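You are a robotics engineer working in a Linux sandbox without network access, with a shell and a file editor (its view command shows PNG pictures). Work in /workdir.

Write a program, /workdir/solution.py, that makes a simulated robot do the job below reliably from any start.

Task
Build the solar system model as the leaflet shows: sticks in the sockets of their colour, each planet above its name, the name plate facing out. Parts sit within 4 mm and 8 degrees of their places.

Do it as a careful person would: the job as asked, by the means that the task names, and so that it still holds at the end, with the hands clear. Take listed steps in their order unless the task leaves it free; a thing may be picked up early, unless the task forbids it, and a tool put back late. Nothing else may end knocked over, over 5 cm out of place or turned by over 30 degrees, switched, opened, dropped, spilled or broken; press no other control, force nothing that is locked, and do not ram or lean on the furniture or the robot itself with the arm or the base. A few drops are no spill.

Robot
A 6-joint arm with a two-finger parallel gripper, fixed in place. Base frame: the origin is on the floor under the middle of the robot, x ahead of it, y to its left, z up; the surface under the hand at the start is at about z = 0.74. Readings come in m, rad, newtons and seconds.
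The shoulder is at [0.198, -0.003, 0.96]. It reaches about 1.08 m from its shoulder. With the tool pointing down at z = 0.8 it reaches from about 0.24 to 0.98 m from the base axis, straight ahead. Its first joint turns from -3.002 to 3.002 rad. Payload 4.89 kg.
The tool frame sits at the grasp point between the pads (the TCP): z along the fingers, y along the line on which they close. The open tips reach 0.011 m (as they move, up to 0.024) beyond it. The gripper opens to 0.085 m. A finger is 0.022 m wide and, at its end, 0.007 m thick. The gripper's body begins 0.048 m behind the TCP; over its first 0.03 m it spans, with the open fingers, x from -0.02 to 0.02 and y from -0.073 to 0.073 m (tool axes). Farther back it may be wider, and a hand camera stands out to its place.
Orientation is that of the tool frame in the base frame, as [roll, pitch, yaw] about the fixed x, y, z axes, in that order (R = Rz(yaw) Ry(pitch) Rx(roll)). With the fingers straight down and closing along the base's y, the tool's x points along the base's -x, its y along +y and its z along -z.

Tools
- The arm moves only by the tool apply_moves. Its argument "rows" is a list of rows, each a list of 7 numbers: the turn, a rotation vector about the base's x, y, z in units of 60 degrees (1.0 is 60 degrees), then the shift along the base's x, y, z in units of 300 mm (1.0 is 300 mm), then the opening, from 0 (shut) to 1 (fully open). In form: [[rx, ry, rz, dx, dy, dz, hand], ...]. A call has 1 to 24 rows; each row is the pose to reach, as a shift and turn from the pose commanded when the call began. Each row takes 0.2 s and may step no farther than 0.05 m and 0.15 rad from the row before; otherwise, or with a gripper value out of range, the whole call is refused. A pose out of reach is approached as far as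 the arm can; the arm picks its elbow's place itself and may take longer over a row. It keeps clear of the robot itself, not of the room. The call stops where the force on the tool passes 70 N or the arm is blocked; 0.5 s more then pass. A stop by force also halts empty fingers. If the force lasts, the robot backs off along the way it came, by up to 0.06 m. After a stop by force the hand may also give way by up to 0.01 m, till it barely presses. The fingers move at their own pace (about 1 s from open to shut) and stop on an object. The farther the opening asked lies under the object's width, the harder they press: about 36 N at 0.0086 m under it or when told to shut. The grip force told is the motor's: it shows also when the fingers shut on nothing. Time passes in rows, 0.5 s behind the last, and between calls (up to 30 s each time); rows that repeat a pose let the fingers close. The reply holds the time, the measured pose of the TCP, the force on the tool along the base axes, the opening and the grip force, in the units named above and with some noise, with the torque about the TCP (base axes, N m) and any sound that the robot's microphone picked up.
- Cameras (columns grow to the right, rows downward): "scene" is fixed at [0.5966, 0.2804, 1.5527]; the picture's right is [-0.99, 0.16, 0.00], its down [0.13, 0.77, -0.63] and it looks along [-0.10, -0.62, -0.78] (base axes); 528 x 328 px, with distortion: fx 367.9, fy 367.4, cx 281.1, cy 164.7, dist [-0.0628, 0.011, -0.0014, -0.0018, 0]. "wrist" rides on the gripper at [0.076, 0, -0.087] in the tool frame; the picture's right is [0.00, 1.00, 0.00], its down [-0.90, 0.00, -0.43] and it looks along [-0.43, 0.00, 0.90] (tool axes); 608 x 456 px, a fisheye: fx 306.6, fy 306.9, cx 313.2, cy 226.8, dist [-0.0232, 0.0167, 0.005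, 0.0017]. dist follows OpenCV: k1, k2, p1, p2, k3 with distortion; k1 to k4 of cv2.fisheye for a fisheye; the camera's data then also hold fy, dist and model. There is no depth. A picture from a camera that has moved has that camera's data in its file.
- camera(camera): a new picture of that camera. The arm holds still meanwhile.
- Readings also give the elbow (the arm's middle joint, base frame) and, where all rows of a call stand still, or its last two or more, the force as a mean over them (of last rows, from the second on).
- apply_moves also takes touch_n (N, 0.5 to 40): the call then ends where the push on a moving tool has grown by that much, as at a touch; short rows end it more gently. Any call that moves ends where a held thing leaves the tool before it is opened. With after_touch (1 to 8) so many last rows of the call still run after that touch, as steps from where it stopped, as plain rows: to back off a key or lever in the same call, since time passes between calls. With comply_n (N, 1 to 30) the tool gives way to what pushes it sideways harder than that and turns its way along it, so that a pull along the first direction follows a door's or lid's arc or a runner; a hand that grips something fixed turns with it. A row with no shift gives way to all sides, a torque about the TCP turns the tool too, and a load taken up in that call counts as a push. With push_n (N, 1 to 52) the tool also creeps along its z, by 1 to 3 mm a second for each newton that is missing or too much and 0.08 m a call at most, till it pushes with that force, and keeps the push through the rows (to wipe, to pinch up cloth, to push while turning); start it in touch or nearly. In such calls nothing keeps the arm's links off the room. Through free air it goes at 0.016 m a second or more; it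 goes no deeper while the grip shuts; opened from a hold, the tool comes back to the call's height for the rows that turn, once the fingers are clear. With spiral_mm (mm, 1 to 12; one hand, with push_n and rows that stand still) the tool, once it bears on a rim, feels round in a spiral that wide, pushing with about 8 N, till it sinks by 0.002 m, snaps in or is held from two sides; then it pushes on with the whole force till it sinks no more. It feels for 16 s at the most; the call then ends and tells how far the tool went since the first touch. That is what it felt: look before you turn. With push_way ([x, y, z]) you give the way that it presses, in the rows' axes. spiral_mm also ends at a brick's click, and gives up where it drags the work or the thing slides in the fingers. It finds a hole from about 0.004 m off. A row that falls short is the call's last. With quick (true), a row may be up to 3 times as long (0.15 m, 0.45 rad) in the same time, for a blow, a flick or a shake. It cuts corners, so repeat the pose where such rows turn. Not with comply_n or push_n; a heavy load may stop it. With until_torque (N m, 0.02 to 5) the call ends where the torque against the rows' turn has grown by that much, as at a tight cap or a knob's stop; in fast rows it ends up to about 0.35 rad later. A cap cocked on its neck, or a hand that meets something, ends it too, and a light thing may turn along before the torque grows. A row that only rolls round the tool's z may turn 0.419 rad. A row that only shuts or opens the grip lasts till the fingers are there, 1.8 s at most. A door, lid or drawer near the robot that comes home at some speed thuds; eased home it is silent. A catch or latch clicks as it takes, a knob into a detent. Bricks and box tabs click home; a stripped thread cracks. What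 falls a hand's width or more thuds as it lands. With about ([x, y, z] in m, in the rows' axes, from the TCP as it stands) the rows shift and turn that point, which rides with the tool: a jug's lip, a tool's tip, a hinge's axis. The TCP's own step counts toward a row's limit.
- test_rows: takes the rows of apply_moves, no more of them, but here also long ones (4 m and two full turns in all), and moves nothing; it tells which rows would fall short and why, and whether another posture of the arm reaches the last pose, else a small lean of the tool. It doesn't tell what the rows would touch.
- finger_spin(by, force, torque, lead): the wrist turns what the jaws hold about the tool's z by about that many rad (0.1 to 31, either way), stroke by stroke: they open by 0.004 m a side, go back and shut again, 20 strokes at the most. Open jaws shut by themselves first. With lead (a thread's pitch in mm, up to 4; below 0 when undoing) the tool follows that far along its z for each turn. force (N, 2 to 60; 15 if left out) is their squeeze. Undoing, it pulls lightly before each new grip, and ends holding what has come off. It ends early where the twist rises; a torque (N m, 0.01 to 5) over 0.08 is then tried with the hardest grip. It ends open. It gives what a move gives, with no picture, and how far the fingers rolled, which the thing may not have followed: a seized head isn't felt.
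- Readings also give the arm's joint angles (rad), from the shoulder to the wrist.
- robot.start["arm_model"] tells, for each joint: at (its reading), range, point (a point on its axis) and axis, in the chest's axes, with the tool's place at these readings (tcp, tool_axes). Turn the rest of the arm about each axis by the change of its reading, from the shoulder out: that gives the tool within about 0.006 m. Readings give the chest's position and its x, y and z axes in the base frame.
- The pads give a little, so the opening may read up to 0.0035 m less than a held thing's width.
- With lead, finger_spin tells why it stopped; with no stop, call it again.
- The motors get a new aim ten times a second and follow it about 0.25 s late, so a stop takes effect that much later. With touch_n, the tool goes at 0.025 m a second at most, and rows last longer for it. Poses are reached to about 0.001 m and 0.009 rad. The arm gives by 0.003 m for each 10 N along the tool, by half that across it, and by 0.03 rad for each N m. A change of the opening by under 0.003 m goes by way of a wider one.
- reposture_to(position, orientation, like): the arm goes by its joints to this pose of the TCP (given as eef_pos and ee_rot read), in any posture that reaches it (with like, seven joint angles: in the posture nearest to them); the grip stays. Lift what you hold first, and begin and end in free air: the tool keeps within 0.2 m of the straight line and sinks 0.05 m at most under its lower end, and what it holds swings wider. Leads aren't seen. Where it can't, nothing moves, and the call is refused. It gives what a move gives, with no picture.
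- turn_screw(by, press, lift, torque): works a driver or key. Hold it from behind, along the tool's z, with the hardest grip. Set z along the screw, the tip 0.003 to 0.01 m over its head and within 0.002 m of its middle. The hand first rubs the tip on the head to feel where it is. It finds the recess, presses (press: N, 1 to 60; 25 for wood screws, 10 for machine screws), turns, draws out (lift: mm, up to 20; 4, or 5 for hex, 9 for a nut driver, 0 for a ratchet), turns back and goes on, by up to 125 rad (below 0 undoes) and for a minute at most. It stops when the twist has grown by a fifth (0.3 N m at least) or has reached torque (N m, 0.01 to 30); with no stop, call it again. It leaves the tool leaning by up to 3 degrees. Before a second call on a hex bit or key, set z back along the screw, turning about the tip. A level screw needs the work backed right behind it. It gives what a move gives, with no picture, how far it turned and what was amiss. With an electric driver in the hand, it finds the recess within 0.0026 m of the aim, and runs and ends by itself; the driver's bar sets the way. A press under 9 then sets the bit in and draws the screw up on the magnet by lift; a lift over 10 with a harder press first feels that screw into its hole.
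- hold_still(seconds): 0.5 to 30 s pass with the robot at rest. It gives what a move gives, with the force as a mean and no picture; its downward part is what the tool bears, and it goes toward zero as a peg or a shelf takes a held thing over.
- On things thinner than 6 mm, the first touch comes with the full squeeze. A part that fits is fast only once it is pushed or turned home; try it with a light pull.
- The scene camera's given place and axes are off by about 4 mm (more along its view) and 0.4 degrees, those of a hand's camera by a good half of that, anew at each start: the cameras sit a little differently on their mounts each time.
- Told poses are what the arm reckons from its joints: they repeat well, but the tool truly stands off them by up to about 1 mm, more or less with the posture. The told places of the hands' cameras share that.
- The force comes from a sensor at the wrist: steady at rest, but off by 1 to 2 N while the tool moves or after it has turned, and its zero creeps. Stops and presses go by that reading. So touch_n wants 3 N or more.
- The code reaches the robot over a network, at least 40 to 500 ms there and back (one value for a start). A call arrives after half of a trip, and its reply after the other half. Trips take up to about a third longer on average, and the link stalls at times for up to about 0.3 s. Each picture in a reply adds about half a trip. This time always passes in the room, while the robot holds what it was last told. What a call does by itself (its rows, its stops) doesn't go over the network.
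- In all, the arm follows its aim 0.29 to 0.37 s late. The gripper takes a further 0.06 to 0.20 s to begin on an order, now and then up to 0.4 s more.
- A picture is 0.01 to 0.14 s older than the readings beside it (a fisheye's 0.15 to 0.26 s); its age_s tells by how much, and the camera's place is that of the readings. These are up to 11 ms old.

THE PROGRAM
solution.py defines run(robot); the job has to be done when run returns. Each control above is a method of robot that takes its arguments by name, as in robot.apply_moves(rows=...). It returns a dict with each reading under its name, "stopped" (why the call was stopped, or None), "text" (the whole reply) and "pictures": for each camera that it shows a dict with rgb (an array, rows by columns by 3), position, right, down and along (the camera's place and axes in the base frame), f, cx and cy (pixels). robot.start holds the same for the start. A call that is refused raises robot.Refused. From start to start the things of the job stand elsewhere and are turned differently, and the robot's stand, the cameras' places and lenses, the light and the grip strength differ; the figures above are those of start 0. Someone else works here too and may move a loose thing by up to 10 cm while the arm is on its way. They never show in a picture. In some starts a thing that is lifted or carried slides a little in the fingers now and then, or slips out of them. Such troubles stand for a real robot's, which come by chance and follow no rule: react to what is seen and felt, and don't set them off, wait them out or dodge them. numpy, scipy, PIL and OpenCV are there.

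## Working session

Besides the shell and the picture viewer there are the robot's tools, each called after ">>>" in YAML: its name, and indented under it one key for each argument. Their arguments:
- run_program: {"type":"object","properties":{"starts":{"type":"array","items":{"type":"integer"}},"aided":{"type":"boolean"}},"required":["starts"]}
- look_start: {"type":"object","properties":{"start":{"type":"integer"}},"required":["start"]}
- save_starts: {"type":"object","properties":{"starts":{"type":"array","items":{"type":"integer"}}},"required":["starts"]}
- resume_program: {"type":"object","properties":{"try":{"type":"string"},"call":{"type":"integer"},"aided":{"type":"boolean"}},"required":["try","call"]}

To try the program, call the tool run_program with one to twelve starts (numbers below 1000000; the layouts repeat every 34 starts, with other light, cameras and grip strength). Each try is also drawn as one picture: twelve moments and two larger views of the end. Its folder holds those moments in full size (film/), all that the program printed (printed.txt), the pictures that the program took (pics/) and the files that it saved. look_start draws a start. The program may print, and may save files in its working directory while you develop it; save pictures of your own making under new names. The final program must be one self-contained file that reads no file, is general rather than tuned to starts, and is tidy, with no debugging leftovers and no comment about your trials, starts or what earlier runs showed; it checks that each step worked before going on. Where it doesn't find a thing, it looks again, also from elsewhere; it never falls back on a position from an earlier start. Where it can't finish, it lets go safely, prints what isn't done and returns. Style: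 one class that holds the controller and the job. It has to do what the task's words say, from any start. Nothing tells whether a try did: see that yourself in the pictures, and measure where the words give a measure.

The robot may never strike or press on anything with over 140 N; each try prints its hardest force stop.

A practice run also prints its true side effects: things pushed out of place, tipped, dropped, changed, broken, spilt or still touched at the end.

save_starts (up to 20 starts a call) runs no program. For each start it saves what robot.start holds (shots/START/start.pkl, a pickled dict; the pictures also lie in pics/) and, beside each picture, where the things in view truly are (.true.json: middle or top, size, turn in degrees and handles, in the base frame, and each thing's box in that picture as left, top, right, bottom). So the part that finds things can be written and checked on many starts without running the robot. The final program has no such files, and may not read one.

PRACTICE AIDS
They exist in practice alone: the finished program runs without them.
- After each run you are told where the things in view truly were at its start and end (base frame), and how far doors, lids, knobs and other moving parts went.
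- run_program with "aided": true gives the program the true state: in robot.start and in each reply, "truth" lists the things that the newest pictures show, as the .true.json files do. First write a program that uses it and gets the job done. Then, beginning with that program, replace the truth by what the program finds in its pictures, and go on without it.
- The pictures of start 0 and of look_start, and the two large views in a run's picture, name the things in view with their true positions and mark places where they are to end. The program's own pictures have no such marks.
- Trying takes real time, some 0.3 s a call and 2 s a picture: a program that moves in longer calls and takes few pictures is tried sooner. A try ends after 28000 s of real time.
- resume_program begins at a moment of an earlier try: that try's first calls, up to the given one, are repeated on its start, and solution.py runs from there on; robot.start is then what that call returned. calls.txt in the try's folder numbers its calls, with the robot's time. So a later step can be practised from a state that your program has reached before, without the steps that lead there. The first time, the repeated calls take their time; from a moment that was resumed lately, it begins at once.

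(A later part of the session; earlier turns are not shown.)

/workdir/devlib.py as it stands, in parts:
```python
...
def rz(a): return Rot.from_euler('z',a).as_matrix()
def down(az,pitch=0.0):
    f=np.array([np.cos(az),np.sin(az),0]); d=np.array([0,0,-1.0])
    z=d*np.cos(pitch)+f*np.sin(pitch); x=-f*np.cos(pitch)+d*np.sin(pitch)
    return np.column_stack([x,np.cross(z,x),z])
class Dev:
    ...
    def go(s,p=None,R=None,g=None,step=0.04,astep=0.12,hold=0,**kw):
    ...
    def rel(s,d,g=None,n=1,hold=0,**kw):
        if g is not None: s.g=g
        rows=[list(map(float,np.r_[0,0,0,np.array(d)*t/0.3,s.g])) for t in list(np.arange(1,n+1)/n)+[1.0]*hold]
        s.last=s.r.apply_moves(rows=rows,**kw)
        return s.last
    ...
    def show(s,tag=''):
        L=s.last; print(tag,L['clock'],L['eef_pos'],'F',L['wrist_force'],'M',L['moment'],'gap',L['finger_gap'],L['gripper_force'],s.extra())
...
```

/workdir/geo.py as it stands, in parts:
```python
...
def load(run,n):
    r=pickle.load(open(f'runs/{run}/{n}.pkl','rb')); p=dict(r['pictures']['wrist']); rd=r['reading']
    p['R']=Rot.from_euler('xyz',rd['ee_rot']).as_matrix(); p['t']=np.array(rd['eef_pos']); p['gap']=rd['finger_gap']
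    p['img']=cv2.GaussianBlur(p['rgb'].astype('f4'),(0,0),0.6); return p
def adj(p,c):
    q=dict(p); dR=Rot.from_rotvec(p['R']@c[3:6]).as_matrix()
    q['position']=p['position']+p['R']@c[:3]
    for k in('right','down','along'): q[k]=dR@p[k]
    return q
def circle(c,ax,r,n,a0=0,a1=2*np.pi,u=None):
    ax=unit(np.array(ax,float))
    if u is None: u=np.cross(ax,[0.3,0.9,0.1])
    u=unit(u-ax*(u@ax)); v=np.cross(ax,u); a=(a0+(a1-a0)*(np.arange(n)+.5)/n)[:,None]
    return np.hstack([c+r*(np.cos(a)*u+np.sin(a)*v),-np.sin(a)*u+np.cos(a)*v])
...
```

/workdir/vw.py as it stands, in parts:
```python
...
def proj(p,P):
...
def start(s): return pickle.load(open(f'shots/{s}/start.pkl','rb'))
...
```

View /workdir/v/a.png

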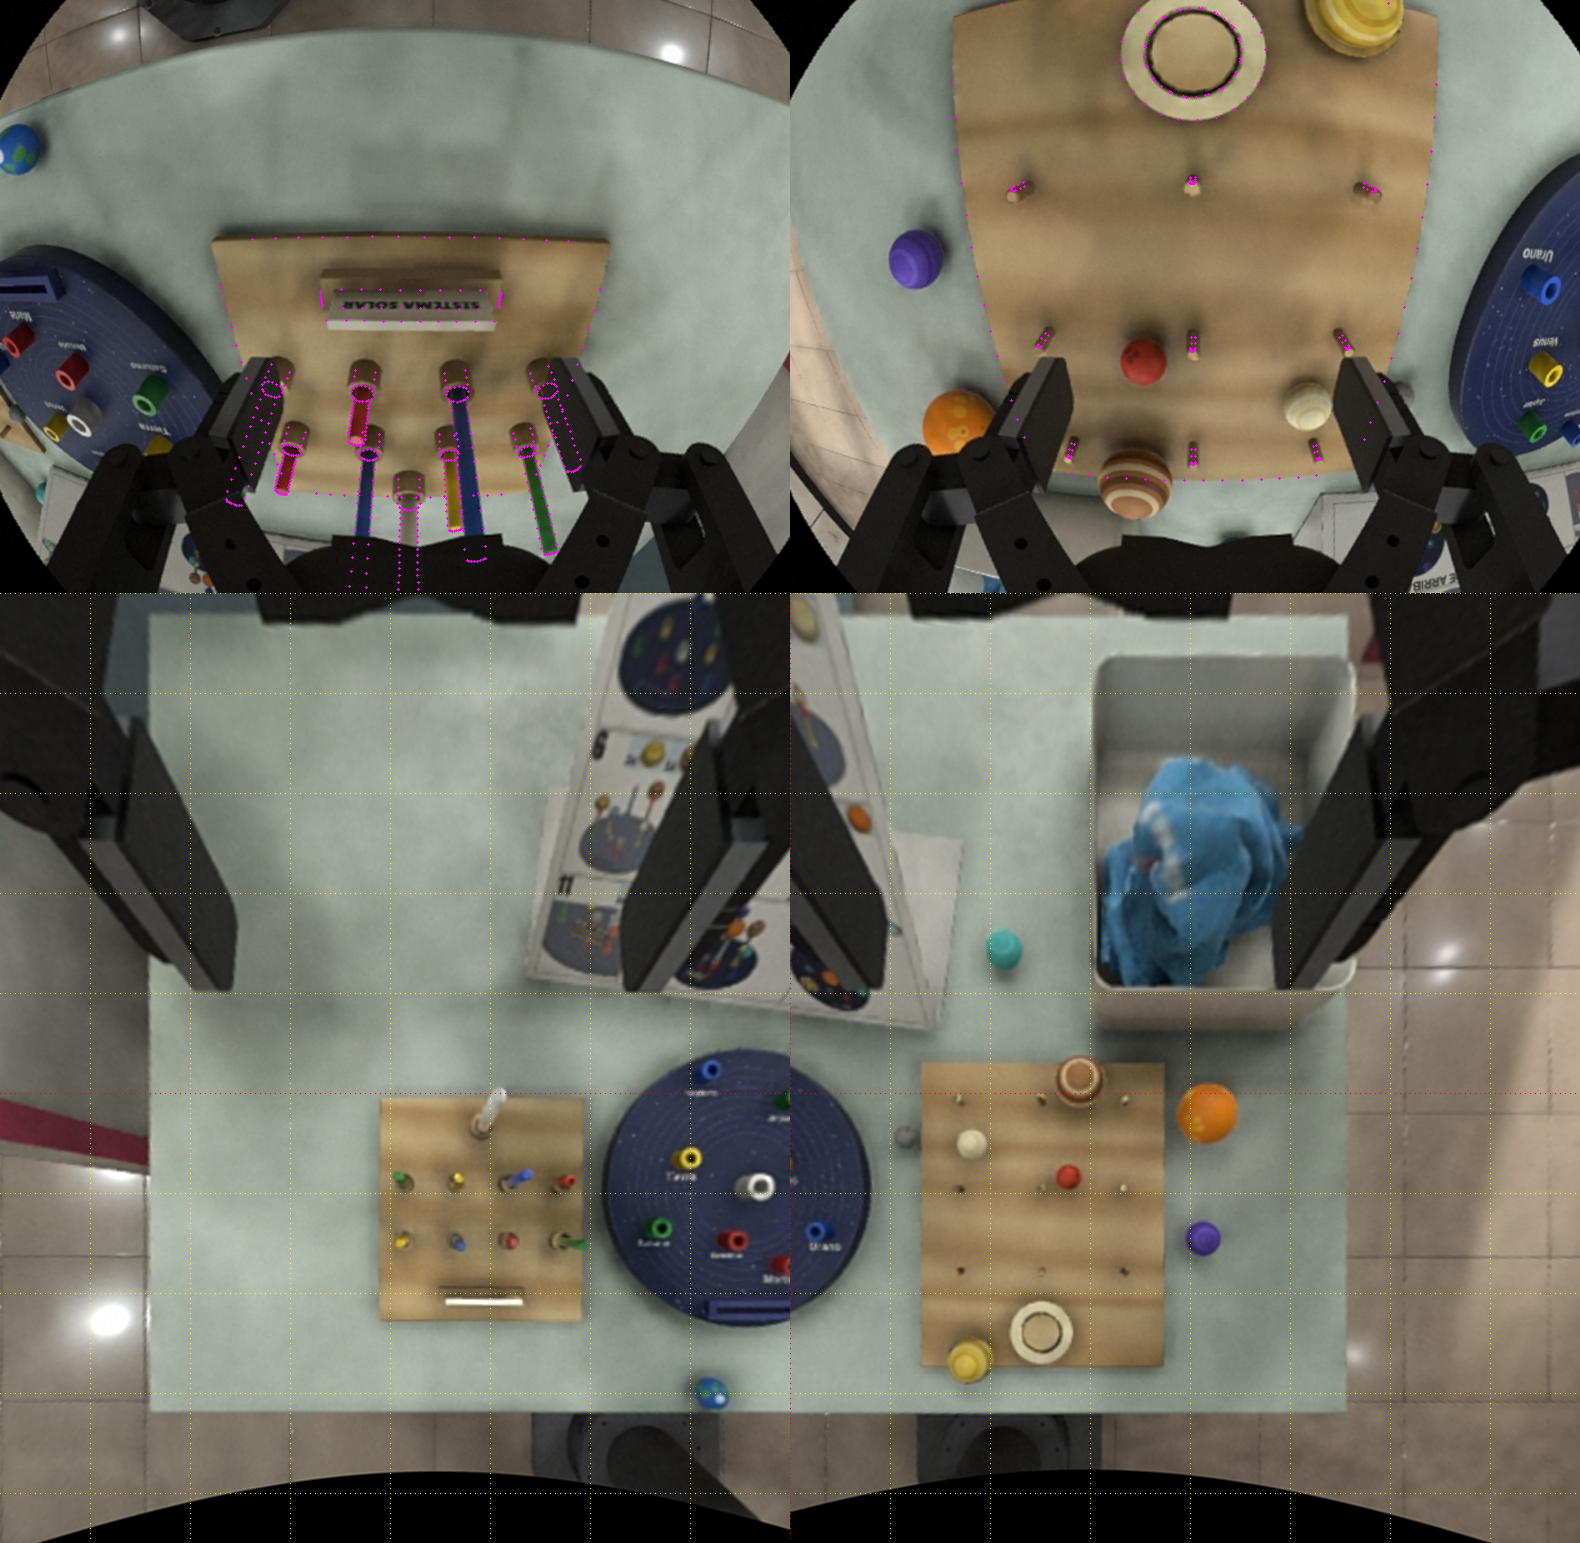

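```bash
cd /workdir; cat > t4.py <<'EOF'
from geo import *
import json
np.set_printoptions(precision=2,suppress=True,linewidth=170)
r='006_start0'; cal=np.load('cal0.npy'); A=lambda n: adj(load(r,n),cal)
def col(p,P):
    uv=proj(p,np.array(P,float).reshape(-1,3)).astype('f4'); c=cv2.remap(p['img'],uv[None,:,0],uv[None,:,1],cv2.INTER_LINEAR)[0]; l=np.log(np.median(c,0)+6)
    return np.array([l[0]-l[1]+.058,l[2]-l[1]+.076,l.mean()])
R=rz(np.radians(-135.2)); c=np.array([.6872,-.0982,0])
for n,(u,v,l) in dict(green=(-75,25,90),yellow=(-25,25,70),blue=(25,25,110),red=(25,-30,50),white=(0,80,130)).items():
    q=c+R@[u/1e3,v/1e3,.748]; print(n,[col(A(k),[q+h*l/1e3*Z for h in(.6,.7,.8,.9)]) for k in('stick0','stick1','stick4')],col(A('stick0'),q+l/1e3*Z))
print('plate top',col(A('stick0'),c+R@[0,-.085,.777]),'face',col(A('plate0'),[c+R@[u,-.087,.773] for u in(-.02,0,.02)]))
b=np.array([.5208,-.2935,0]); R=rz(np.radians(-134.92))
for n,(rr,a) in dict(red=(54,247.5),yellow=(62,22.5),green=(90,67.5),blue=(108,337.5),white=(0,0)).items():
    q=b+R@[rr/1e3*np.cos(np.radians(a)),rr/1e3*np.sin(np.radians(a)),.778]; print('socket',n,col(A('base8'),circle(q,Z,.007 if rr else .0095,12)[:,:3]))
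p=A('plan0'); l=np.log(p['img']+6)
for n,(u,v) in dict(purple=(162,205),orange=(148,312)).items(): k=np.median(l[v-4:v+4,u-4:u+4].reshape(-1,3),0); print(n,k[0]-k[1]+.058,k[2]-k[1]+.076,k.mean())
p=A('bin1'); l=np.log(p['img']+6)
for n,(u,v) in dict(cloth=(300,250),binwall=(230,260),binwall2=(350,310),paper=(540,120),foot=(465,170)).items(): k=np.median(l[v-6:v+6,u-6:u+6].reshape(-1,3),0); print(n,np.array([k[0]-k[1]+.058,k[2]-k[1]+.076,k.mean()]))
o=[]
for s in range(34):
    T=json.load(open(f'shots/{s}/pics/000_scene.true.json'))['things']
    o+=[(round(float(np.hypot(t['centre'][0]-.06,t['centre'][1])),3),s,t['name']) for t in T]
o.sort(); print(o[:4],o[-5:]); print(np.array([start(s)['joint angles'] for s in range(34)]).min(0),np.array([start(s)['joint angles'] for s in range(34)]).max(0))
# leaflet front view
Rl=rz(np.radians(-142.29)); le=np.radians(30); x,y=np.meshgrid(np.arange(-.22,.22,.0005),np.arange(.31,-.01,-.0005))
P=np.array([.64864,-.42296,.7454])+x[...,None]*Rl[:,0]+y[...,None]*(Rl@[0,np.sin(le),np.cos(le)])
p=start(0)['pictures']['scene']; p=start(0)['pictures']['scene']; uv=proj(p,P).astype('f4'); im=cv2.remap(p['rgb'][...,::-1].copy(),uv[...,0],uv[...,1],cv2.INTER_CUBIC)
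im[::5,40::100]=(0,255,255); im[20::100,::5]=(0,255,255); cv2.imwrite('v/a.png',im)
EOF
python3 t4.py
cat > solution.py <<'EOF'
import sys,os,time; sys.path.insert(0,'/workdir')
from devlib import *
def run(robot):
    d=Dev(robot); rad=np.radians
    def test(p,R):
        row=list(map(float,np.r_[Rot.from_matrix(R@d.R.T).as_rotvec()/rad(60),(np.array(p)-d.p)/0.3,1]))
        t=time.time(); r=robot.test_rows(rows=[list(np.array(row[:6])/2)+[1],row]); print({k:v for k,v in r.items() if k!='truth'},round(time.time()-t,2))
    test([0.3,-0.4,0.85],down(rad(-50)))
    test([0.2,-0.2,0.85],down(rad(-50),rad(45)))
    test([0.9,-0.6,0.85],down(rad(-50)))
    test([0.3,-0.4,0.85],down(rad(120)))
    d.go([0.3,-0.35,0.95],down(rad(-50)))
    d.go([0.22,-0.22,0.95],down(rad(-50),rad(50))); d.show(); print(d.last['stopped'],d.last['ee_rot'])
    d.rel([0,0,0]); d.show(); print(d.last['ee_rot'])
EOF
```

```text
green [array([-0.52, -0.74,  4.03], dtype=float32), array([-0.63, -0.7 ,  3.94], dtype=float32), array([-0.55, -0.66,  3.91], dtype=float32)] [-0.65 -0.6   4.31]
yellow [array([ 0.21, -1.25,  4.6 ], dtype=float32), array([ 0.25, -1.56,  4.18], dtype=float32), array([ 0.25, -1.79,  4.15], dtype=float32)] [ 0.21 -1.52  4.76]
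blue [array([-0.17,  0.63,  4.32], dtype=float32), array([-0.33,  0.68,  4.08], dtype=float32), array([-0.38,  0.71,  4.04], dtype=float32)] [-0.28  0.67  4.55]
red [array([0.82, 0.07, 4.65], dtype=float32), array([ 1.22, -0.19,  3.87], dtype=float32), array([ 1.21, -0.17,  3.74], dtype=float32)] [0.83 0.06 4.67]
white [array([ 0.09, -0.02,  4.78], dtype=float32), array([0.08, 0.01, 4.87], dtype=float32), array([ 0.07, -0.02,  4.78], dtype=float32)] [0.06 0.03 5.06]
plate top [ 0.08 -0.03  5.33] face [ 0.1  -0.07  4.52]
socket red [0.81 0.06 4.65]
socket yellow [ 0.2  -1.15  4.84]
socket green [-0.41 -0.35  4.45]
socket blue [-0.41  0.74  4.39]
socket white [0.05 0.05 5.36]
purple 0.26501694 0.8655145 4.5280647
orange 0.60449827 -1.0510254 4.4207907
cloth [-0.04  0.11  4.53]
binwall [ 0.06 -0.    4.81]
binwall2 [ 0.03 -0.02  4.22]
paper [0.06 0.02 5.  ]
foot [0.06 0.02 5.13]
[(0.206, 20, 'grey planet'), (0.262, 7, 'blue planet'), (0.284, 3, 'cream planet'), (0.288, 7, 'red planet')] [(0.84, 11, 'grey planet'), (0.858, 8, 'yellow planet'), (0.858, 11, 'yellow planet'), (0.876, 10, 'red planet'), (0.917, 2, 'grey planet')]
[-1.68 -0.27  0.    1.48  1.68  1.57 -1.68] [0.88 0.31 0.   2.12 1.98 1.57 0.88]
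```

>>> run_program:
  starts: [0]

```text
start 0: the program ran to its end; ended at 6 s after 7 calls; force stops 0; side effects: none; picture: runs/008_start0/film.png
truly, at the start (base frame, m): starry model base middle [0.521, -0.292, 0.759], turned -135.0 degrees; red stick middle [0.648, -0.093, 0.773], turned -135.0 degrees; grey planet middle [0.435, -0.45, 0.75], turned 75.0 degrees; yellow stick middle [0.723, -0.097, 0.783], turned -135.0 degrees; cream planet middle [0.38, -0.492, 0.761], turned 137.0 degrees; yellow stick middle [0.719, -0.023, 0.783], turned -135.0 degrees; blue planet middle [0.402, -0.129, 0.754], turned 167.0 degrees; red stick middle [0.651, -0.167, 0.773], turned -135.0 degrees; red planet middle [0.293, -0.535, 0.759], turned 148.0 degrees; green stick middle [0.758, -0.062, 0.793], turned -135.0 degrees; brown planet middle [0.348, -0.605, 0.771], turned -74.0 degrees; planet ring middle [0.206, -0.412, 0.758], turned -135.0 degrees; green stick middle [0.613, -0.128, 0.793], turned -135.0 degrees; yellow planet middle [0.236, -0.345, 0.766], turned -144.0 degrees; blue stick middle [0.684, -0.058, 0.803], turned -135.0 degrees; teal planet middle [0.493, -0.647, 0.757], turned -60.0 degrees
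truly, at the end (base frame, m): starry model base middle [0.521, -0.292, 0.759], turned -135.0 degrees; red stick middle [0.648, -0.093, 0.773], turned -135.0 degrees; grey planet middle [0.435, -0.45, 0.75], turned 75.0 degrees; yellow stick middle [0.723, -0.097, 0.783], turned -135.0 degrees; cream planet middle [0.38, -0.492, 0.761], turned 137.0 degrees; yellow stick middle [0.719, -0.023, 0.783], turned -135.0 degrees; blue planet middle [0.402, -0.129, 0.754], turned 167.0 degrees; red stick middle [0.651, -0.167, 0.773], turned -135.0 degrees; red planet middle [0.293, -0.535, 0.759], turned 148.0 degrees; green stick middle [0.758, -0.062, 0.793], turned -135.0 degrees; brown planet middle [0.348, -0.605, 0.771], turned -74.0 degrees; planet ring middle [0.206, -0.412, 0.758], turned -135.0 degrees; green stick middle [0.613, -0.128, 0.793], turned -135.0 degrees; yellow planet middle [0.236, -0.345, 0.766], turned -144.0 degrees; blue stick middle [0.684, -0.058, 0.803], turned -135.0 degrees; teal planet middle [0.493, -0.647, 0.757], turned -60.0 degrees
{'stopped': None, 'text': 'every row is in reach', 'every row is in reach': '', 'pictures': {}} 0.23
{'stopped': None, 'text': "would fall short: row 2 (row 2: the arm would meet the robot's body; short by 0.114 m and 0.367 rad; no clear posture reaches the last pose from here; it does with the tool turned by [0.122, 0.436, -0.262] rad about the base axes)", 'would fall short': "row 2 (row 2: the arm would meet the robot's body; short by 0.114 m and 0.367 rad; no clear posture reaches the last pose from here; it does with the tool turned by [0.122, 0.436, -0.262] rad about the base axes)", 'pictures': {}} 0.3
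{'stopped': None, 'text': 'would fall short: row 2 (row 2: joint 3 at its end (1 is at the shoulder); short by 0.146 m and 0.157 rad; no clear posture reaches the last pose from here)', 'would fall short': 'row 2 (row 2: joint 3 at its end (1 is at the shoulder); short by 0.146 m and 0.157 rad; no clear posture reaches the last pose from here)', 'pictures': {}} 0.31
{'stopped': None, 'text': 'would fall short: row 2 (row 2: joint 6 at its end (1 is at the shoulder); short by 0.044 m and 0.401 rad; another posture of the arm reaches the last pose)', 'would fall short': 'row 2 (row 2: joint 6 at its end (1 is at the shoulder); short by 0.044 m and 0.401 rad; another posture of the arm reaches the last pose)', 'pictures': {}} 0.25
SHORT 0.0482 0.273 ["out of reach, approached as far as the arm can: row 6 (row 6: the arm would meet the robot's body; short by 0.01 m and 0.052 rad)"]
 5.2 [0.2451, -0.2611, 0.9495] F [1.1, 0.6, 0.2] M [-0.05, 0.23, -0.15] gap 0.0851 0.1 ["out of reach, approached as far as the arm can: row 6 (row 6: the arm would meet the robot's body; short by 0.01 m and 0.052 rad)"]
None [3.14, 0.6, 2.267]
 6.2 [0.2451, -0.2611, 0.9495] F [1.4, 0.4, 0.3] M [0.0, 0.27, -0.14] gap 0.0851 0.1 ['mean force: [1.11, 0.41, 0.17]']
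[3.14, 0.6, 2.267]
```

View /workdir/v/a.png

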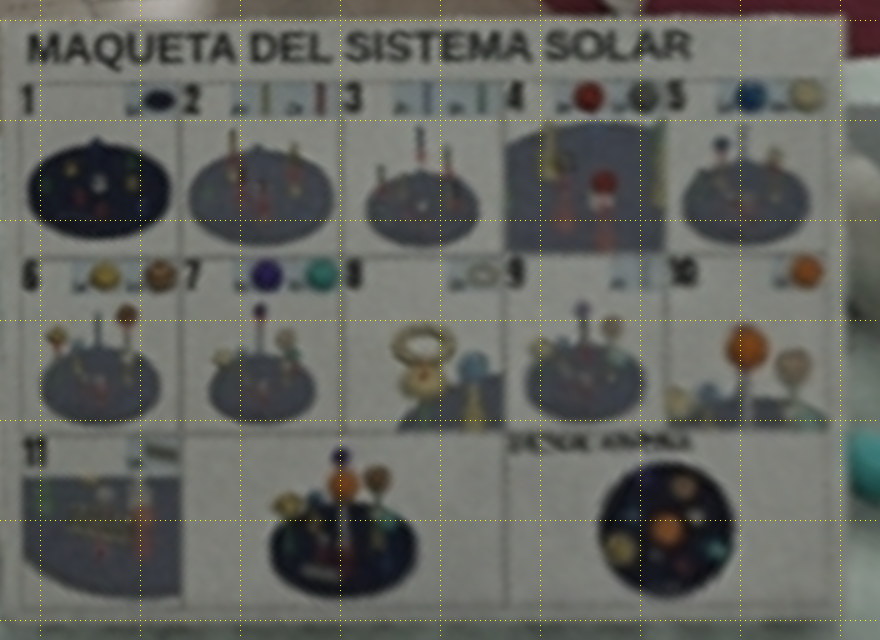

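```bash
cd /workdir; cat runs/008_start0/printed.txt
```

```text
{'stopped': None, 'text': 'every row is in reach', 'every row is in reach': '', 'pictures': {}} 0.23
{'stopped': None, 'text': "would fall short: row 2 (row 2: the arm would meet the robot's body; short by 0.114 m and 0.367 rad; no clear posture reaches the last pose from here; it does with the tool turned by [0.122, 0.436, -0.262] rad about the base axes)", 'would fall short': "row 2 (row 2: the arm would meet the robot's body; short by 0.114 m and 0.367 rad; no clear posture reaches the last pose from here; it does with the tool turned by [0.122, 0.436, -0.262] rad about the base axes)", 'pictures': {}} 0.3
{'stopped': None, 'text': 'would fall short: row 2 (row 2: joint 3 at its end (1 is at the shoulder); short by 0.146 m and 0.157 rad; no clear posture reaches the last pose from here)', 'would fall short': 'row 2 (row 2: joint 3 at its end (1 is at the shoulder); short by 0.146 m and 0.157 rad; no clear posture reaches the last pose from here)', 'pictures': {}} 0.31
{'stopped': None, 'text': 'would fall short: row 2 (row 2: joint 6 at its end (1 is at the shoulder); short by 0.044 m and 0.401 rad; another posture of the arm reaches the last pose)', 'would fall short': 'row 2 (row 2: joint 6 at its end (1 is at the shoulder); short by 0.044 m and 0.401 rad; another posture of the arm reaches the last pose)', 'pictures': {}} 0.25
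SHORT 0.0482 0.273 ["out of reach, approached as far as the arm can: row 6 (row 6: the arm would meet the robot's body; short by 0.01 m and 0.052 rad)"]
 5.2 [0.2451, -0.2611, 0.9495] F [1.1, 0.6, 0.2] M [-0.05, 0.23, -0.15] gap 0.0851 0.1 ["out of reach, approached as far as the arm can: row 6 (row 6: the arm would meet the robot's body; short by 0.01 m and 0.052 rad)"]
None [3.14, 0.6, 2.267]
 6.2 [0.2451, -0.2611, 0.9495] F [1.4, 0.4, 0.3] M [0.0, 0.27, -0.14] gap 0.0851 0.1 ['mean force: [1.11, 0.41, 0.17]']
[3.14, 0.6, 2.267]
```

```bash
mkdir -p /workdir/src; cd /workdir/src; cat > 00_head.py <<'EOF'
"""Builds the solar system model in the order of its leaflet.

The hand camera finds the things on the table by colour and measures them by fitting their known
outlines to its pictures. Grips and routes are chosen against a simple model of the table top.
Every part is measured again in the hand, lowered until it is felt to sit, and looked at afterwards.
Lengths are in metres and angles in radians, unless a line says otherwise.
"""
from types import SimpleNamespace as Bag

import cv2
import numpy as np
from scipy.spatial.transform import Rotation

UP = np.array([0.0, 0.0, 1.0])
TABLE_Z, BOARD_Z, DISC_Z, RIM_Z, SOCKET_FLOOR_Z, SLOT_Z = 0.740, 0.748, 0.756, 0.778, 0.758, 0.768
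OVERVIEW_Z = 1.07
FULL_GAP = 0.085
CAMERA = np.array([0.076, 0.0, -0.087])
CAMERA_DIP = 0.445

# Colours as (log red/green, log blue/green), measured from the colour of the table top.
TABLE_TINT = (-0.04, -0.10)
COLOURS = dict(
    table=(0.0, 0.0), wood=(0.24, -0.26), navy=(-0.01, 0.39), paper=(0.06, 0.01), cloth=(-0.45, 0.33),
    red=(0.98, -0.06), yellow=(0.22, -1.35), green=(-0.52, -0.55), blue=(-0.34, 0.68), white=(0.07, 0.01),
    grey=(0.075, 0.02), cream=(0.13, -0.18), ocean=(-0.55, 0.45), rust=(0.98, -0.20), brown=(0.42, -0.40),
    gold=(0.21, -0.80), teal=(-0.65, 0.04), purple=(0.26, 0.82), orange=(0.56, -1.0))

# The base, in its own frame: name -> (orbit radius, bearing in degrees, colour of socket and stick).
SOCKETS = dict(
    Mercury=(0.054, 247.5, "red"), Mars=(0.080, 292.5, "red"), Venus=(0.062, 22.5, "yellow"),
    Earth=(0.070, 157.5, "yellow"), Jupiter=(0.090, 67.5, "green"), Saturn=(0.099, 202.5, "green"),
    Uranus=(0.108, 337.5, "blue"), Neptune=(0.117, 112.5, "blue"), Sun=(0.0, 0.0, "white"))
DISC_RADIUS, SLOT_Y = 0.135, -0.116

# The parts. Sticks: colour -> (radius, length). Balls: name -> (colour, radius, depth of the hole).
STICKS = dict(red=(0.004, 0.05), yellow=(0.004, 0.07), green=(0.004, 0.09), blue=(0.004, 0.11), white=(0.006, 0.13))
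BALLS = dict(
    Mercury=("grey", 0.011, 0.012), Mars=("rust", 0.0125, 0.012), Venus=("cream", 0.014, 0.012),
    Earth=("ocean", 0.015, 0.012), Jupiter=("brown", 0.024, 0.012), Saturn=("gold", 0.019, 0.012),
    Uranus=("teal", 0.0175, 0.012), Neptune=("purple", 0.0165, 0.012), Sun=("orange", 0.028, 0.012))
COLLAR_RADIUS = 0.0225
RING_OUTER, RING_INNER, RING_THICKNESS = 0.0297, 0.0197, 0.005
PLATE = np.array([0.070, 0.004, 0.028])

# The other things on the table, each in its own frame.
SIZES = dict(table=(1.2, 0.8), rack=(0.20, 0.22), tray=(0.24, 0.30), bin=(0.215, 0.272))
CUPS = [("green", -0.075, 0.025), ("yellow", -0.025, 0.025), ("blue", 0.025, 0.025), ("red", 0.075, 0.025),
        ("yellow", -0.075, -0.03), ("blue", -0.025, -0.03), ("red", 0.025, -0.03), ("green", 0.075, -0.03),
        ("white", 0.0, 0.08)]
PEGS = [(x, y) for x in (-0.082, 0.0, 0.082) for y in (-0.057, 0.0264, 0.1145)]
CUP_Z, HOLDER_Y, HOLDER_Z, PEDESTAL_Y, BIN_Z = 0.766, -0.085, 0.760, -0.113, 0.83
LEAFLET_WIDTH, LEAFLET_HEIGHT, LEAFLET_LEAN = 0.42, 0.30, 0.524


def run(robot):
    ModelBuilder(robot).build()


class ModelBuilder:
    """The controller and the job."""

    def __init__(self, robot):
        self.robot = robot
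        self.reading = robot.start
        self.opening = min(robot.start["finger_gap"], FULL_GAP)
        self.arm = self.arm_lengths(robot.start)
        self.mount = np.zeros(6)
        self.tint = np.array(TABLE_TINT, np.float32)
        self.things = {}
        self.parts = []
        self.held = None

EOF
cat > 10_geom.py <<'EOF'
    # ------------------------------------------------------------------ geometry

    @staticmethod
    def unit(v):
        v = np.asarray(v, float)
        return v / (np.linalg.norm(v, axis=-1, keepdims=True) + 1e-12)

    @staticmethod
    def wrap(angle):
        return (angle + np.pi) % (2 * np.pi) - np.pi

    @staticmethod
    def spin(angle):
        c, s = np.cos(angle), np.sin(angle)
        return np.array([[c, -s, 0], [s, c, 0], [0, 0, 1.0]])

    @staticmethod
    def turn(vector):
        return cv2.Rodrigues(np.asarray(vector, float))[0]

    @staticmethod
    def turn_vector(matrix):
        return Rotation.from_matrix(matrix).as_rotvec()

    def swing(self, a, b):
        """The least rotation that takes direction a to direction b."""
        axis = np.cross(a, b)
        if np.linalg.norm(axis) < 1e-9:
            axis = np.cross(a, [0.6, 0.8, 0.0]) * 1e-3 * (np.dot(a, b) < 0)
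        return self.turn(self.unit(axis) * np.arccos(np.clip(np.dot(a, b), -1, 1)))

    def downward(self, heading, pitch=0.0):
        """Tool axes with the camera facing the heading and the fingers raised that way by pitch."""
        c, s = np.cos(pitch), np.sin(pitch)
        return self.spin(heading) @ np.array([[-c, 0, s], [0, 1, 0], [-s, 0, -c]])

    def place_in(self, pose, points):
        """Points given in the frame of a thing at pose (x, y, yaw, rise), in the base frame."""
        return np.asarray(points, float) @ self.spin(pose[2]).T + [pose[0], pose[1], pose[3]]

    def local(self, name, points):
        pose = self.things[name]
        return (np.asarray(points, float) - [pose[0], pose[1], pose[3]]) @ self.spin(pose[2])

    @staticmethod
    def socket_spot(name, z):
        radius, bearing, _ = SOCKETS[name]
        return np.array([radius * np.cos(np.radians(bearing)), radius * np.sin(np.radians(bearing)), z])

    @staticmethod
    def corners(width, depth, z, y=0.0):
        return np.array([[a * width / 2, y + b * depth / 2, z] for a, b in ((-1, -1), (1, -1), (1, 1), (-1, 1))])

    @staticmethod
    def leaflet_spots(across, up):
        across, up = np.broadcast_arrays(across, up)
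        spots = [across, up * np.sin(LEAFLET_LEAN), TABLE_Z + 0.004 + up * np.cos(LEAFLET_LEAN)]
        return np.stack(spots, -1).reshape(-1, 3)

    # Outlines are rows of (point, tangent, weight) and run counter-clockwise as the camera sees them.

    def arc(self, centre, axis, radius, count, toward=None, half=np.pi):
        u = np.asarray((0.31, 0.9, 0.3) if toward is None else toward, float)
        u = self.unit(u - axis * (u @ axis))
        v = np.array([axis[1] * u[2] - axis[2] * u[1], axis[2] * u[0] - axis[0] * u[2], axis[0] * u[1] - axis[1] * u[0]])
        a = half * ((2 * np.arange(count)[:, None] + 1) / count - 1)
        return np.hstack([centre + radius * (np.cos(a) * u + np.sin(a) * v), np.cos(a) * v - np.sin(a) * u,
                          np.ones((count, 1))])

    def line(self, a, b, count):
        t = np.linspace(0.08, 0.92, count)[:, None]
        return np.hstack([a + t * (b - a), np.tile(np.append(self.unit(b - a), 1.0), (count, 1))])

    def polygon(self, corners, count):
        return np.vstack([self.line(a, b, count) for a, b in zip(corners, np.roll(corners, -1, 0))])

    def ball_outline(self, centre, radius, eye, count=48):
        ratio = radius / np.linalg.norm(eye - centre)
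        axis = self.unit(eye - centre)
        return self.arc(centre + axis * radius * ratio, axis, radius * np.sqrt(1 - ratio ** 2), count)

    def rod_outline(self, foot, top, radius, eye, count=12, ends=(True, True)):
        axis = self.unit(top - foot)
        front = self.unit(eye - foot - axis * ((eye - foot) @ axis))
        side = np.cross(axis, front) * radius
        pieces = [self.line(foot + side, top + side, count), self.line(top - side, foot - side, count)]
        for end, out, wanted in ((foot, -axis, ends[0]), (top, axis, ends[1])):
            if wanted:
                sign = 1.0 if (eye - end) @ out > 0 else -1.0
                pieces.append(self.arc(end, sign * out, radius, 8, -sign * front, 1.1))
        return np.vstack(pieces)

EOF
cat > 20_world.py <<'EOF'
    # ------------------------------------------------------------------ what is in the way

    @staticmethod
    def finger_reach(gap):
        """How far the finger tips reach beyond the TCP at this gap."""
        return np.sqrt(0.0575 ** 2 - (gap / 2 - 0.0057) ** 2) - 0.033

    def hand_boxes(self, gap):
        """The hand as rounded boxes in the tool frame: rows of (low corner, high corner, rounding)."""
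        y, z = gap / 2, self.finger_reach(gap)
        finger = np.array([
            [-0.011, y, z - 0.012, 0.011, y + 0.0075, z, 0],
            [-0.011, y, z - 0.038, 0.011, y + 0.015, z - 0.012, 0],
            [-0.0195, y, z - 0.058, 0.0195, y + 0.033, z - 0.038, 0],
            [-0.0195, 0, z - 0.075, 0.0195, min(y + 0.05, 0.075), z - 0.058, 0]])
        other = finger[:, [0, 4, 2, 3, 1, 5, 6]] * [1, -1, 1, 1, -1, 1, 1]
        body = [[-0.02, -0.074, -0.097, 0.02, 0.074, z - 0.075, 0],
                [-0.055, -0.022, -0.11, 0.04, 0.022, -0.072, 0],
                [0.04, -0.01, -0.118, 0.08, 0.01, -0.092, 0],
                [0.074, -0.008, -0.105, 0.093, 0.008, -0.086, 0.009],
                [0, 0, -0.26, 0, 0, -0.11, 0.043]]
        return np.vstack([finger, other, body])

    @staticmethod
    def chain(a, b, radius, spacing=None):
        a, b = np.asarray(a, float), np.asarray(b, float)
        count = int(np.linalg.norm(b - a) / (spacing or radius)) + 2
        return np.column_stack([np.linspace(a, b, count), np.full(count, radius)])

    def loop(self, corners, radius, spacing=None):
        return np.vstack([self.chain(a, b, radius, spacing) for a, b in zip(corners, np.roll(corners, -1, 0))])

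    def hoop(self, centre, axis, radius, thickness, count):
        return np.column_stack([self.arc(np.asarray(centre, float), axis, radius, count)[:, :3], np.full(count, thickness)])

    def thing_spheres(self, name):
        """A thing on the table as spheres (x, y, z, radius) in its own frame."""
        if name == "base":
            spheres = [self.hoop([0, 0, DISC_Z - 0.008], UP, DISC_RADIUS - 0.007, 0.008, 130),
                       self.loop(self.corners(0.074, 0.009, SLOT_Z - 0.004, SLOT_Y), 0.004)]
            for socket in SOCKETS:
                radius = 0.009 if socket == "Sun" else 0.006
                spheres += [self.hoop(self.socket_spot(socket, RIM_Z - d), UP, radius, 0.0033, 10) for d in (0.003, 0.009, 0.016)]
        elif name == "rack":
            spheres = [self.loop(self.corners(0.192, 0.212, BOARD_Z - 0.004), 0.004),
                       self.loop(self.corners(0.076, 0.009, HOLDER_Z - 0.004, HOLDER_Y), 0.004)]
            for colour, x, y in CUPS:
                spheres += [self.hoop([x, y, CUP_Z - d], UP, STICKS[colour][0] + 0.002, 0.0033, 10) for d in (0.003, 0.01)]
        elif name == "tray":
            spheres = [self.loop(self.corners(0.232, 0.292, BOARD_Z - 0.004), 0.004),
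                       self.hoop([0, PEDESTAL_Y, BOARD_Z + 0.004], UP, 0.019, 0.004, 30),
                       self.hoop([0, PEDESTAL_Y, BOARD_Z + 0.009], UP, 0.013, 0.005, 16)]
            spheres += [self.chain([x, y, BOARD_Z], [x, y, BOARD_Z + 0.0145], 0.0028) for x, y in PEGS]
        elif name == "bin":
            width, depth = SIZES["bin"]
            spheres = [self.loop(self.corners(width - 0.008, depth - 0.008, z), 0.007, 0.009)
                       for z in np.arange(BIN_Z - 0.004, TABLE_Z, -0.014)]
            spheres += [self.chain([x, -0.09, BIN_Z - 0.01], [x, 0.09, BIN_Z - 0.01], 0.035) for x in (-0.06, 0, 0.06)]
        elif name == "leaflet":
            across = np.linspace(-0.5, 0.5, 36) * (LEAFLET_WIDTH - 0.006)
            sheet = self.leaflet_spots(across, np.linspace(0, LEAFLET_HEIGHT, 26)[:, None]) + [0, 0.005, -0.003]
            spheres = [np.column_stack([sheet, np.full(len(sheet), 0.009)])]
        else:
            spheres = [np.empty((0, 4))]
        return np.vstack(spheres)

    def part_spheres(self, part):
        centre, (along, _, axis) = part.centre, part.axes.T
        if part.kind == "stick":
            half = axis * (part.length / 2 - part.radius / 2)
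            return self.chain(centre - half, centre + half, part.radius * 1.08)
        if part.kind == "ring":
            return self.hoop(centre, axis, RING_OUTER - 0.003, 0.0035, 48)
        if part.kind == "plate":
            rim = self.corners(PLATE[0] - 0.004, PLATE[2] - 0.004, 0)[:, :2] @ [along, axis]
            return self.loop(centre + rim, 0.003)
        return np.array([[*centre, COLLAR_RADIUS if part.name == "Saturn" else part.radius]])

    def obstacles(self, *left_out):
        """All that is known to stand on the table, as spheres."""
        spheres = [np.empty((0, 4))]
        for name, pose in self.things.items():
            own = self.thing_spheres(name)
            spheres.append(np.column_stack([self.place_in(pose, own[:, :3]), own[:, 3]]))
        for part in self.parts:
            in_hand = self.held is not None and part is self.held.part
            if part.centre is not None and not in_hand and not any(part is other for other in left_out):
                spheres.append(self.part_spheres(part))
        return np.vstack(spheres)

    def inside(self, name, points):
        """How far within a thing's footprint the points lie."""
        spots = self.local(name, points)[..., :2]
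        if name == "base":
            return DISC_RADIUS - np.linalg.norm(spots, axis=-1)
        if name == "leaflet":
            return ([LEAFLET_WIDTH / 2, 0.095] - np.abs(spots - [0, 0.095])).min(-1)
        return (np.array(SIZES[name]) / 2 - np.abs(spots)).min(-1)

    def ground(self, points):
        """The height of the surface under the points."""
        height = np.full(np.shape(points)[:-1], TABLE_Z)
        for name, z in (("leaflet", TABLE_Z + 0.003), ("rack", BOARD_Z), ("tray", BOARD_Z), ("base", DISC_Z)):
            if name in self.things:
                height = np.where(self.inside(name, points) > 0, z, height)
        return height

    @staticmethod
    def clearance(position, axes, boxes, spheres, limit=0.04):
        """The least distance between the boxes, carried at this pose, and the spheres."""
        spots = (spheres[:, :3] - position) @ axes
        pad = boxes[:, 6:] + limit
        near = ((spots + spheres[:, 3:] > (boxes[:, :3] - pad).min(0))
                & (spots - spheres[:, 3:] < (boxes[:, 3:6] + pad).max(0))).all(1)
        if not near.any():
            return limit
        spots = spots[near, None]
        out = np.maximum(boxes[:, :3] - spots, spots - boxes[:, 3:6])
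        distance = np.linalg.norm(np.maximum(out, 0), axis=2) + np.minimum(out.max(2), 0)
        return min(limit, (distance - boxes[:, 6] - spheres[near, 3:]).min())

    def headroom(self, position, axes, boxes):
        """The least height of the boxes, carried at this pose, over the surfaces under them."""
        picks = np.array([[a, b, c] for a in (0, 3) for b in (1, 4) for c in (2, 5)])
        spots = position + boxes[:, picks] @ axes.T
        return (spots[..., 2] - boxes[:, 6:] - self.ground(spots)).min()

EOF
cat > 30_motion.py <<'EOF'
    # ------------------------------------------------------------------ the arm

    @property
    def position(self):
        return np.array(self.reading["eef_pos"], float)

    @property
    def axes(self):
        return Rotation.from_euler("xyz", self.reading["ee_rot"]).as_matrix()

    @staticmethod
    def arm_lengths(start):
        model = start["arm_model"]
        points, tcp = np.array(model["point"]), np.array(model["tcp"])
        across, tool = np.array(model["axis"][1]), np.array(model["axis"][6])

        def span(a, b):
            return np.linalg.norm(np.cross(a - b, across))

        hand = (tcp - points[5]) @ tool
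        return Bag(hub=points[0] + start["chest position"], upper=span(points[3], points[1]),
                   fore=span(points[4], points[3]), wrist=span(tcp - hand * tool, points[4]), hand=hand,
                   offset=(tcp - hand * tool - points[0]) @ across, limits=np.array(model["range"])[[0, 1, 3, 4, 5, 6]])

    def posture(self, position, axes):
        """The elbow-up joint angles for a pose and spheres along the wrist and forearm; None if out of reach."""
        arm, tool = self.arm, axes[:, 2]
        wrist = position - arm.hand * tool - arm.hub
        radius = np.hypot(*wrist[:2])
        if radius < arm.offset + 0.01:
            return None
        swivel = np.arctan2(wrist[1], wrist[0]) - np.arcsin(arm.offset / radius)
        out, across, _ = self.spin(swivel).T
        link = self.unit(np.cross(tool, across))
        knuckle = wrist - arm.wrist * link
        reach, rise = knuckle @ out, knuckle[2]
        bend = (reach ** 2 + rise ** 2 - arm.upper ** 2 - arm.fore ** 2) / (2 * arm.upper * arm.fore)
        if abs(bend) >= 1:
            return None
        elbow = np.arccos(bend)
        shoulder = np.arctan2(reach, rise) - np.arctan2(arm.fore * np.sin(elbow), arm.upper + arm.fore * bend)
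        joints = np.array([swivel, shoulder, elbow, shoulder + elbow + np.arctan2(link[2], link @ out),
                           np.arccos(tool @ across), np.arctan2(np.cross(axes[:, 0], link) @ tool, -link @ axes[:, 0])])
        if (joints < arm.limits[:, 0] + 0.08).any() or (joints > arm.limits[:, 1] - 0.08).any():
            return None
        forearm_end = knuckle - arm.offset * across
        elbow_spot = arm.upper * (np.sin(shoulder) * out + np.cos(shoulder) * UP)
        spots = [wrist, wrist - 0.03 * tool, knuckle, knuckle - 0.03 * link, knuckle - arm.offset / 2 * across,
                 forearm_end - 0.02 * across, *np.linspace(forearm_end, elbow_spot, 7)]
        return Bag(joints=joints, heading=swivel - joints[5], links=arm.hub + spots)

    @staticmethod
    def link_clearance(posture, spheres):
        tall = spheres[spheres[:, 2] > posture.links[:, 2].min() - 0.15]
        distance = np.linalg.norm(posture.links[:, None] - tall[:, :3], axis=2) - tall[:, 3]
        return min(distance.min(initial=1.0), posture.links[:, 2].min() - DISC_Z) - 0.055

    def lean_and_heading(self, position, axes):
        """An orientation as a lean from straight down and a heading that counts the wrist's winding."""
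        lean = self.swing(-UP, axes[:, 2])
        forward = -lean.T @ axes[:, 0]
        heading = np.arctan2(forward[1], forward[0])
        posture = self.posture(position, axes)
        joints = self.reading["joint angles"]
        wound = posture.heading if posture else joints[0] - joints[6]
        return self.turn_vector(lean), wound + self.wrap(heading - wound)

    def crossing(self, start, goal, step):
        """Poses from one pose to another, straight where that keeps away from the robot's stand."""
        (lean0, heading0), (lean1, heading1) = self.lean_and_heading(*start), self.lean_and_heading(*goal)
        angle = np.linalg.norm(lean1 - lean0) + abs(heading1 - heading0)
        count = int(max(np.linalg.norm(goal[0] - start[0]) / step, angle / 0.135)) + 1
        hub = self.arm.hub[:2]
        least = min(0.36, np.linalg.norm(start[0][:2] - hub), np.linalg.norm(goal[0][:2] - hub))
        poses = []
        for t in np.arange(1, count + 1) / count:
            position = start[0] + t * (goal[0] - start[0])
            position[:2] = hub + (position[:2] - hub) * max(1, least / np.linalg.norm(position[:2] - hub))
            axes = self.turn(lean0 + t * (lean1 - lean0)) @ self.downward(heading0 + t * (heading1 - heading0))
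            poses.append((position, axes))
        return poses

    @staticmethod
    def straight(start, goal, axes, step):
        count = int(np.linalg.norm(goal - start) / step) + 1
        return [(start + (goal - start) * k / count, axes) for k in range(1, count + 1)]

    def route(self, start, goal, boxes, spheres, step=0.04, margin=0.02):
        """Up, across and down, at the least height that keeps clear; None if the arm cannot follow."""
        for height in np.arange(max(start[0][2], goal[0][2]), 1.25, 0.02):
            over = [np.append(pose[0][:2], height) for pose in (start, goal)]
            poses = self.crossing((over[0], start[1]), (over[1], goal[1]), step)
            if any(self.clearance(*pose, boxes, spheres) < margin or self.headroom(*pose, boxes) < margin for pose in poses):
                continue
            postures = [self.posture(*pose) for pose in poses]
            if None in postures:
                return None
            if all(self.link_clearance(posture, spheres) > 0.01 for posture in postures):
                rise = self.straight(start[0], over[0], start[1], step) if height > start[0][2] + 0.002 else []
                sink = self.straight(over[1], goal[0], goal[1], step) if height > goal[0][2] else []
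                return rise + poses + sink
        return None

    def rows(self, poses, origin):
        return [[*map(float, self.turn_vector(axes @ origin[1].T) / np.radians(60)),
                 *map(float, (position - origin[0]) / 0.3), float(self.opening / FULL_GAP)] for position, axes in poses]

    def reachable(self, poses):
        """Asks the robot whether it can follow these poses from where it stands."""
        picked = [poses[k] for k in np.linspace(0, len(poses) - 1, min(24, len(poses))).round().astype(int)]
        try:
            return "fall short" not in self.robot.test_rows(rows=self.rows(picked, (self.position, self.axes)))["text"]
        except self.robot.Refused:
            return False

    def follow(self, poses, rest=0, **options):
        """Moves through the poses, then rests for so many rows. Tells whether it got through."""
        origin = (self.position, self.axes)
        poses = list(poses) + [poses[-1]] * rest
        for first in range(0, len(poses), 24):
            batch = poses[first:first + 24]
            self.reading = self.robot.apply_moves(rows=self.rows(batch, origin), **options)
            if self.reading["stopped"] or "out of reach" in self.reading["text"]:
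                return False
            origin = batch[-1]
        return True

    def slide(self, position, axes=None, step=0.02, rest=0, **options):
        """A short straight move."""
        axes = self.axes if axes is None else axes
        change = self.turn_vector(axes @ self.axes.T)
        count = int(max(np.linalg.norm(position - self.position) / step, np.linalg.norm(change) / 0.1)) + 1
        poses = [(self.position + t * (position - self.position), self.turn(t * change) @ self.axes)
                 for t in np.arange(1, count + 1) / count]
        return self.follow(poses, rest, **options)

    def set_opening(self, gap):
        self.opening = float(np.clip(gap, 0, FULL_GAP))
        self.follow([(self.position, self.axes)])

    def carried_boxes(self):
        """The hand with what it holds."""
        if self.held is None:
            return self.hand_boxes(self.opening)
        part = self.held.part
        spheres = self.part_spheres(Bag(**{**vars(part), "centre": self.held.centre, "axes": self.held.axes}))
        spheres = spheres[::max(1, len(spheres) // 14)]
        return np.vstack([self.hand_boxes(part.width), spheres[:, [0, 1, 2, 0, 1, 2, 3]]])

    def travel(self, position, axes, margin=0.02):
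        """Goes to a pose over all that is in the way, and comes to rest there."""
        step = 0.04 if self.held is None else 0.025
        poses = self.route((self.position, self.axes), (position, axes), self.carried_boxes(), self.obstacles(), step, margin)
        return poses is not None and self.reachable(poses) and self.follow(poses, rest=2)

EOF
cat > 40_vision.py <<'EOF'
    # ------------------------------------------------------------------ pictures

    def look(self, camera="wrist"):
        return self.make_view(self.robot.camera(camera=camera)["pictures"][camera], camera == "wrist")

    def make_view(self, picture, on_hand):
        rgb = picture["rgb"].astype(np.float32)
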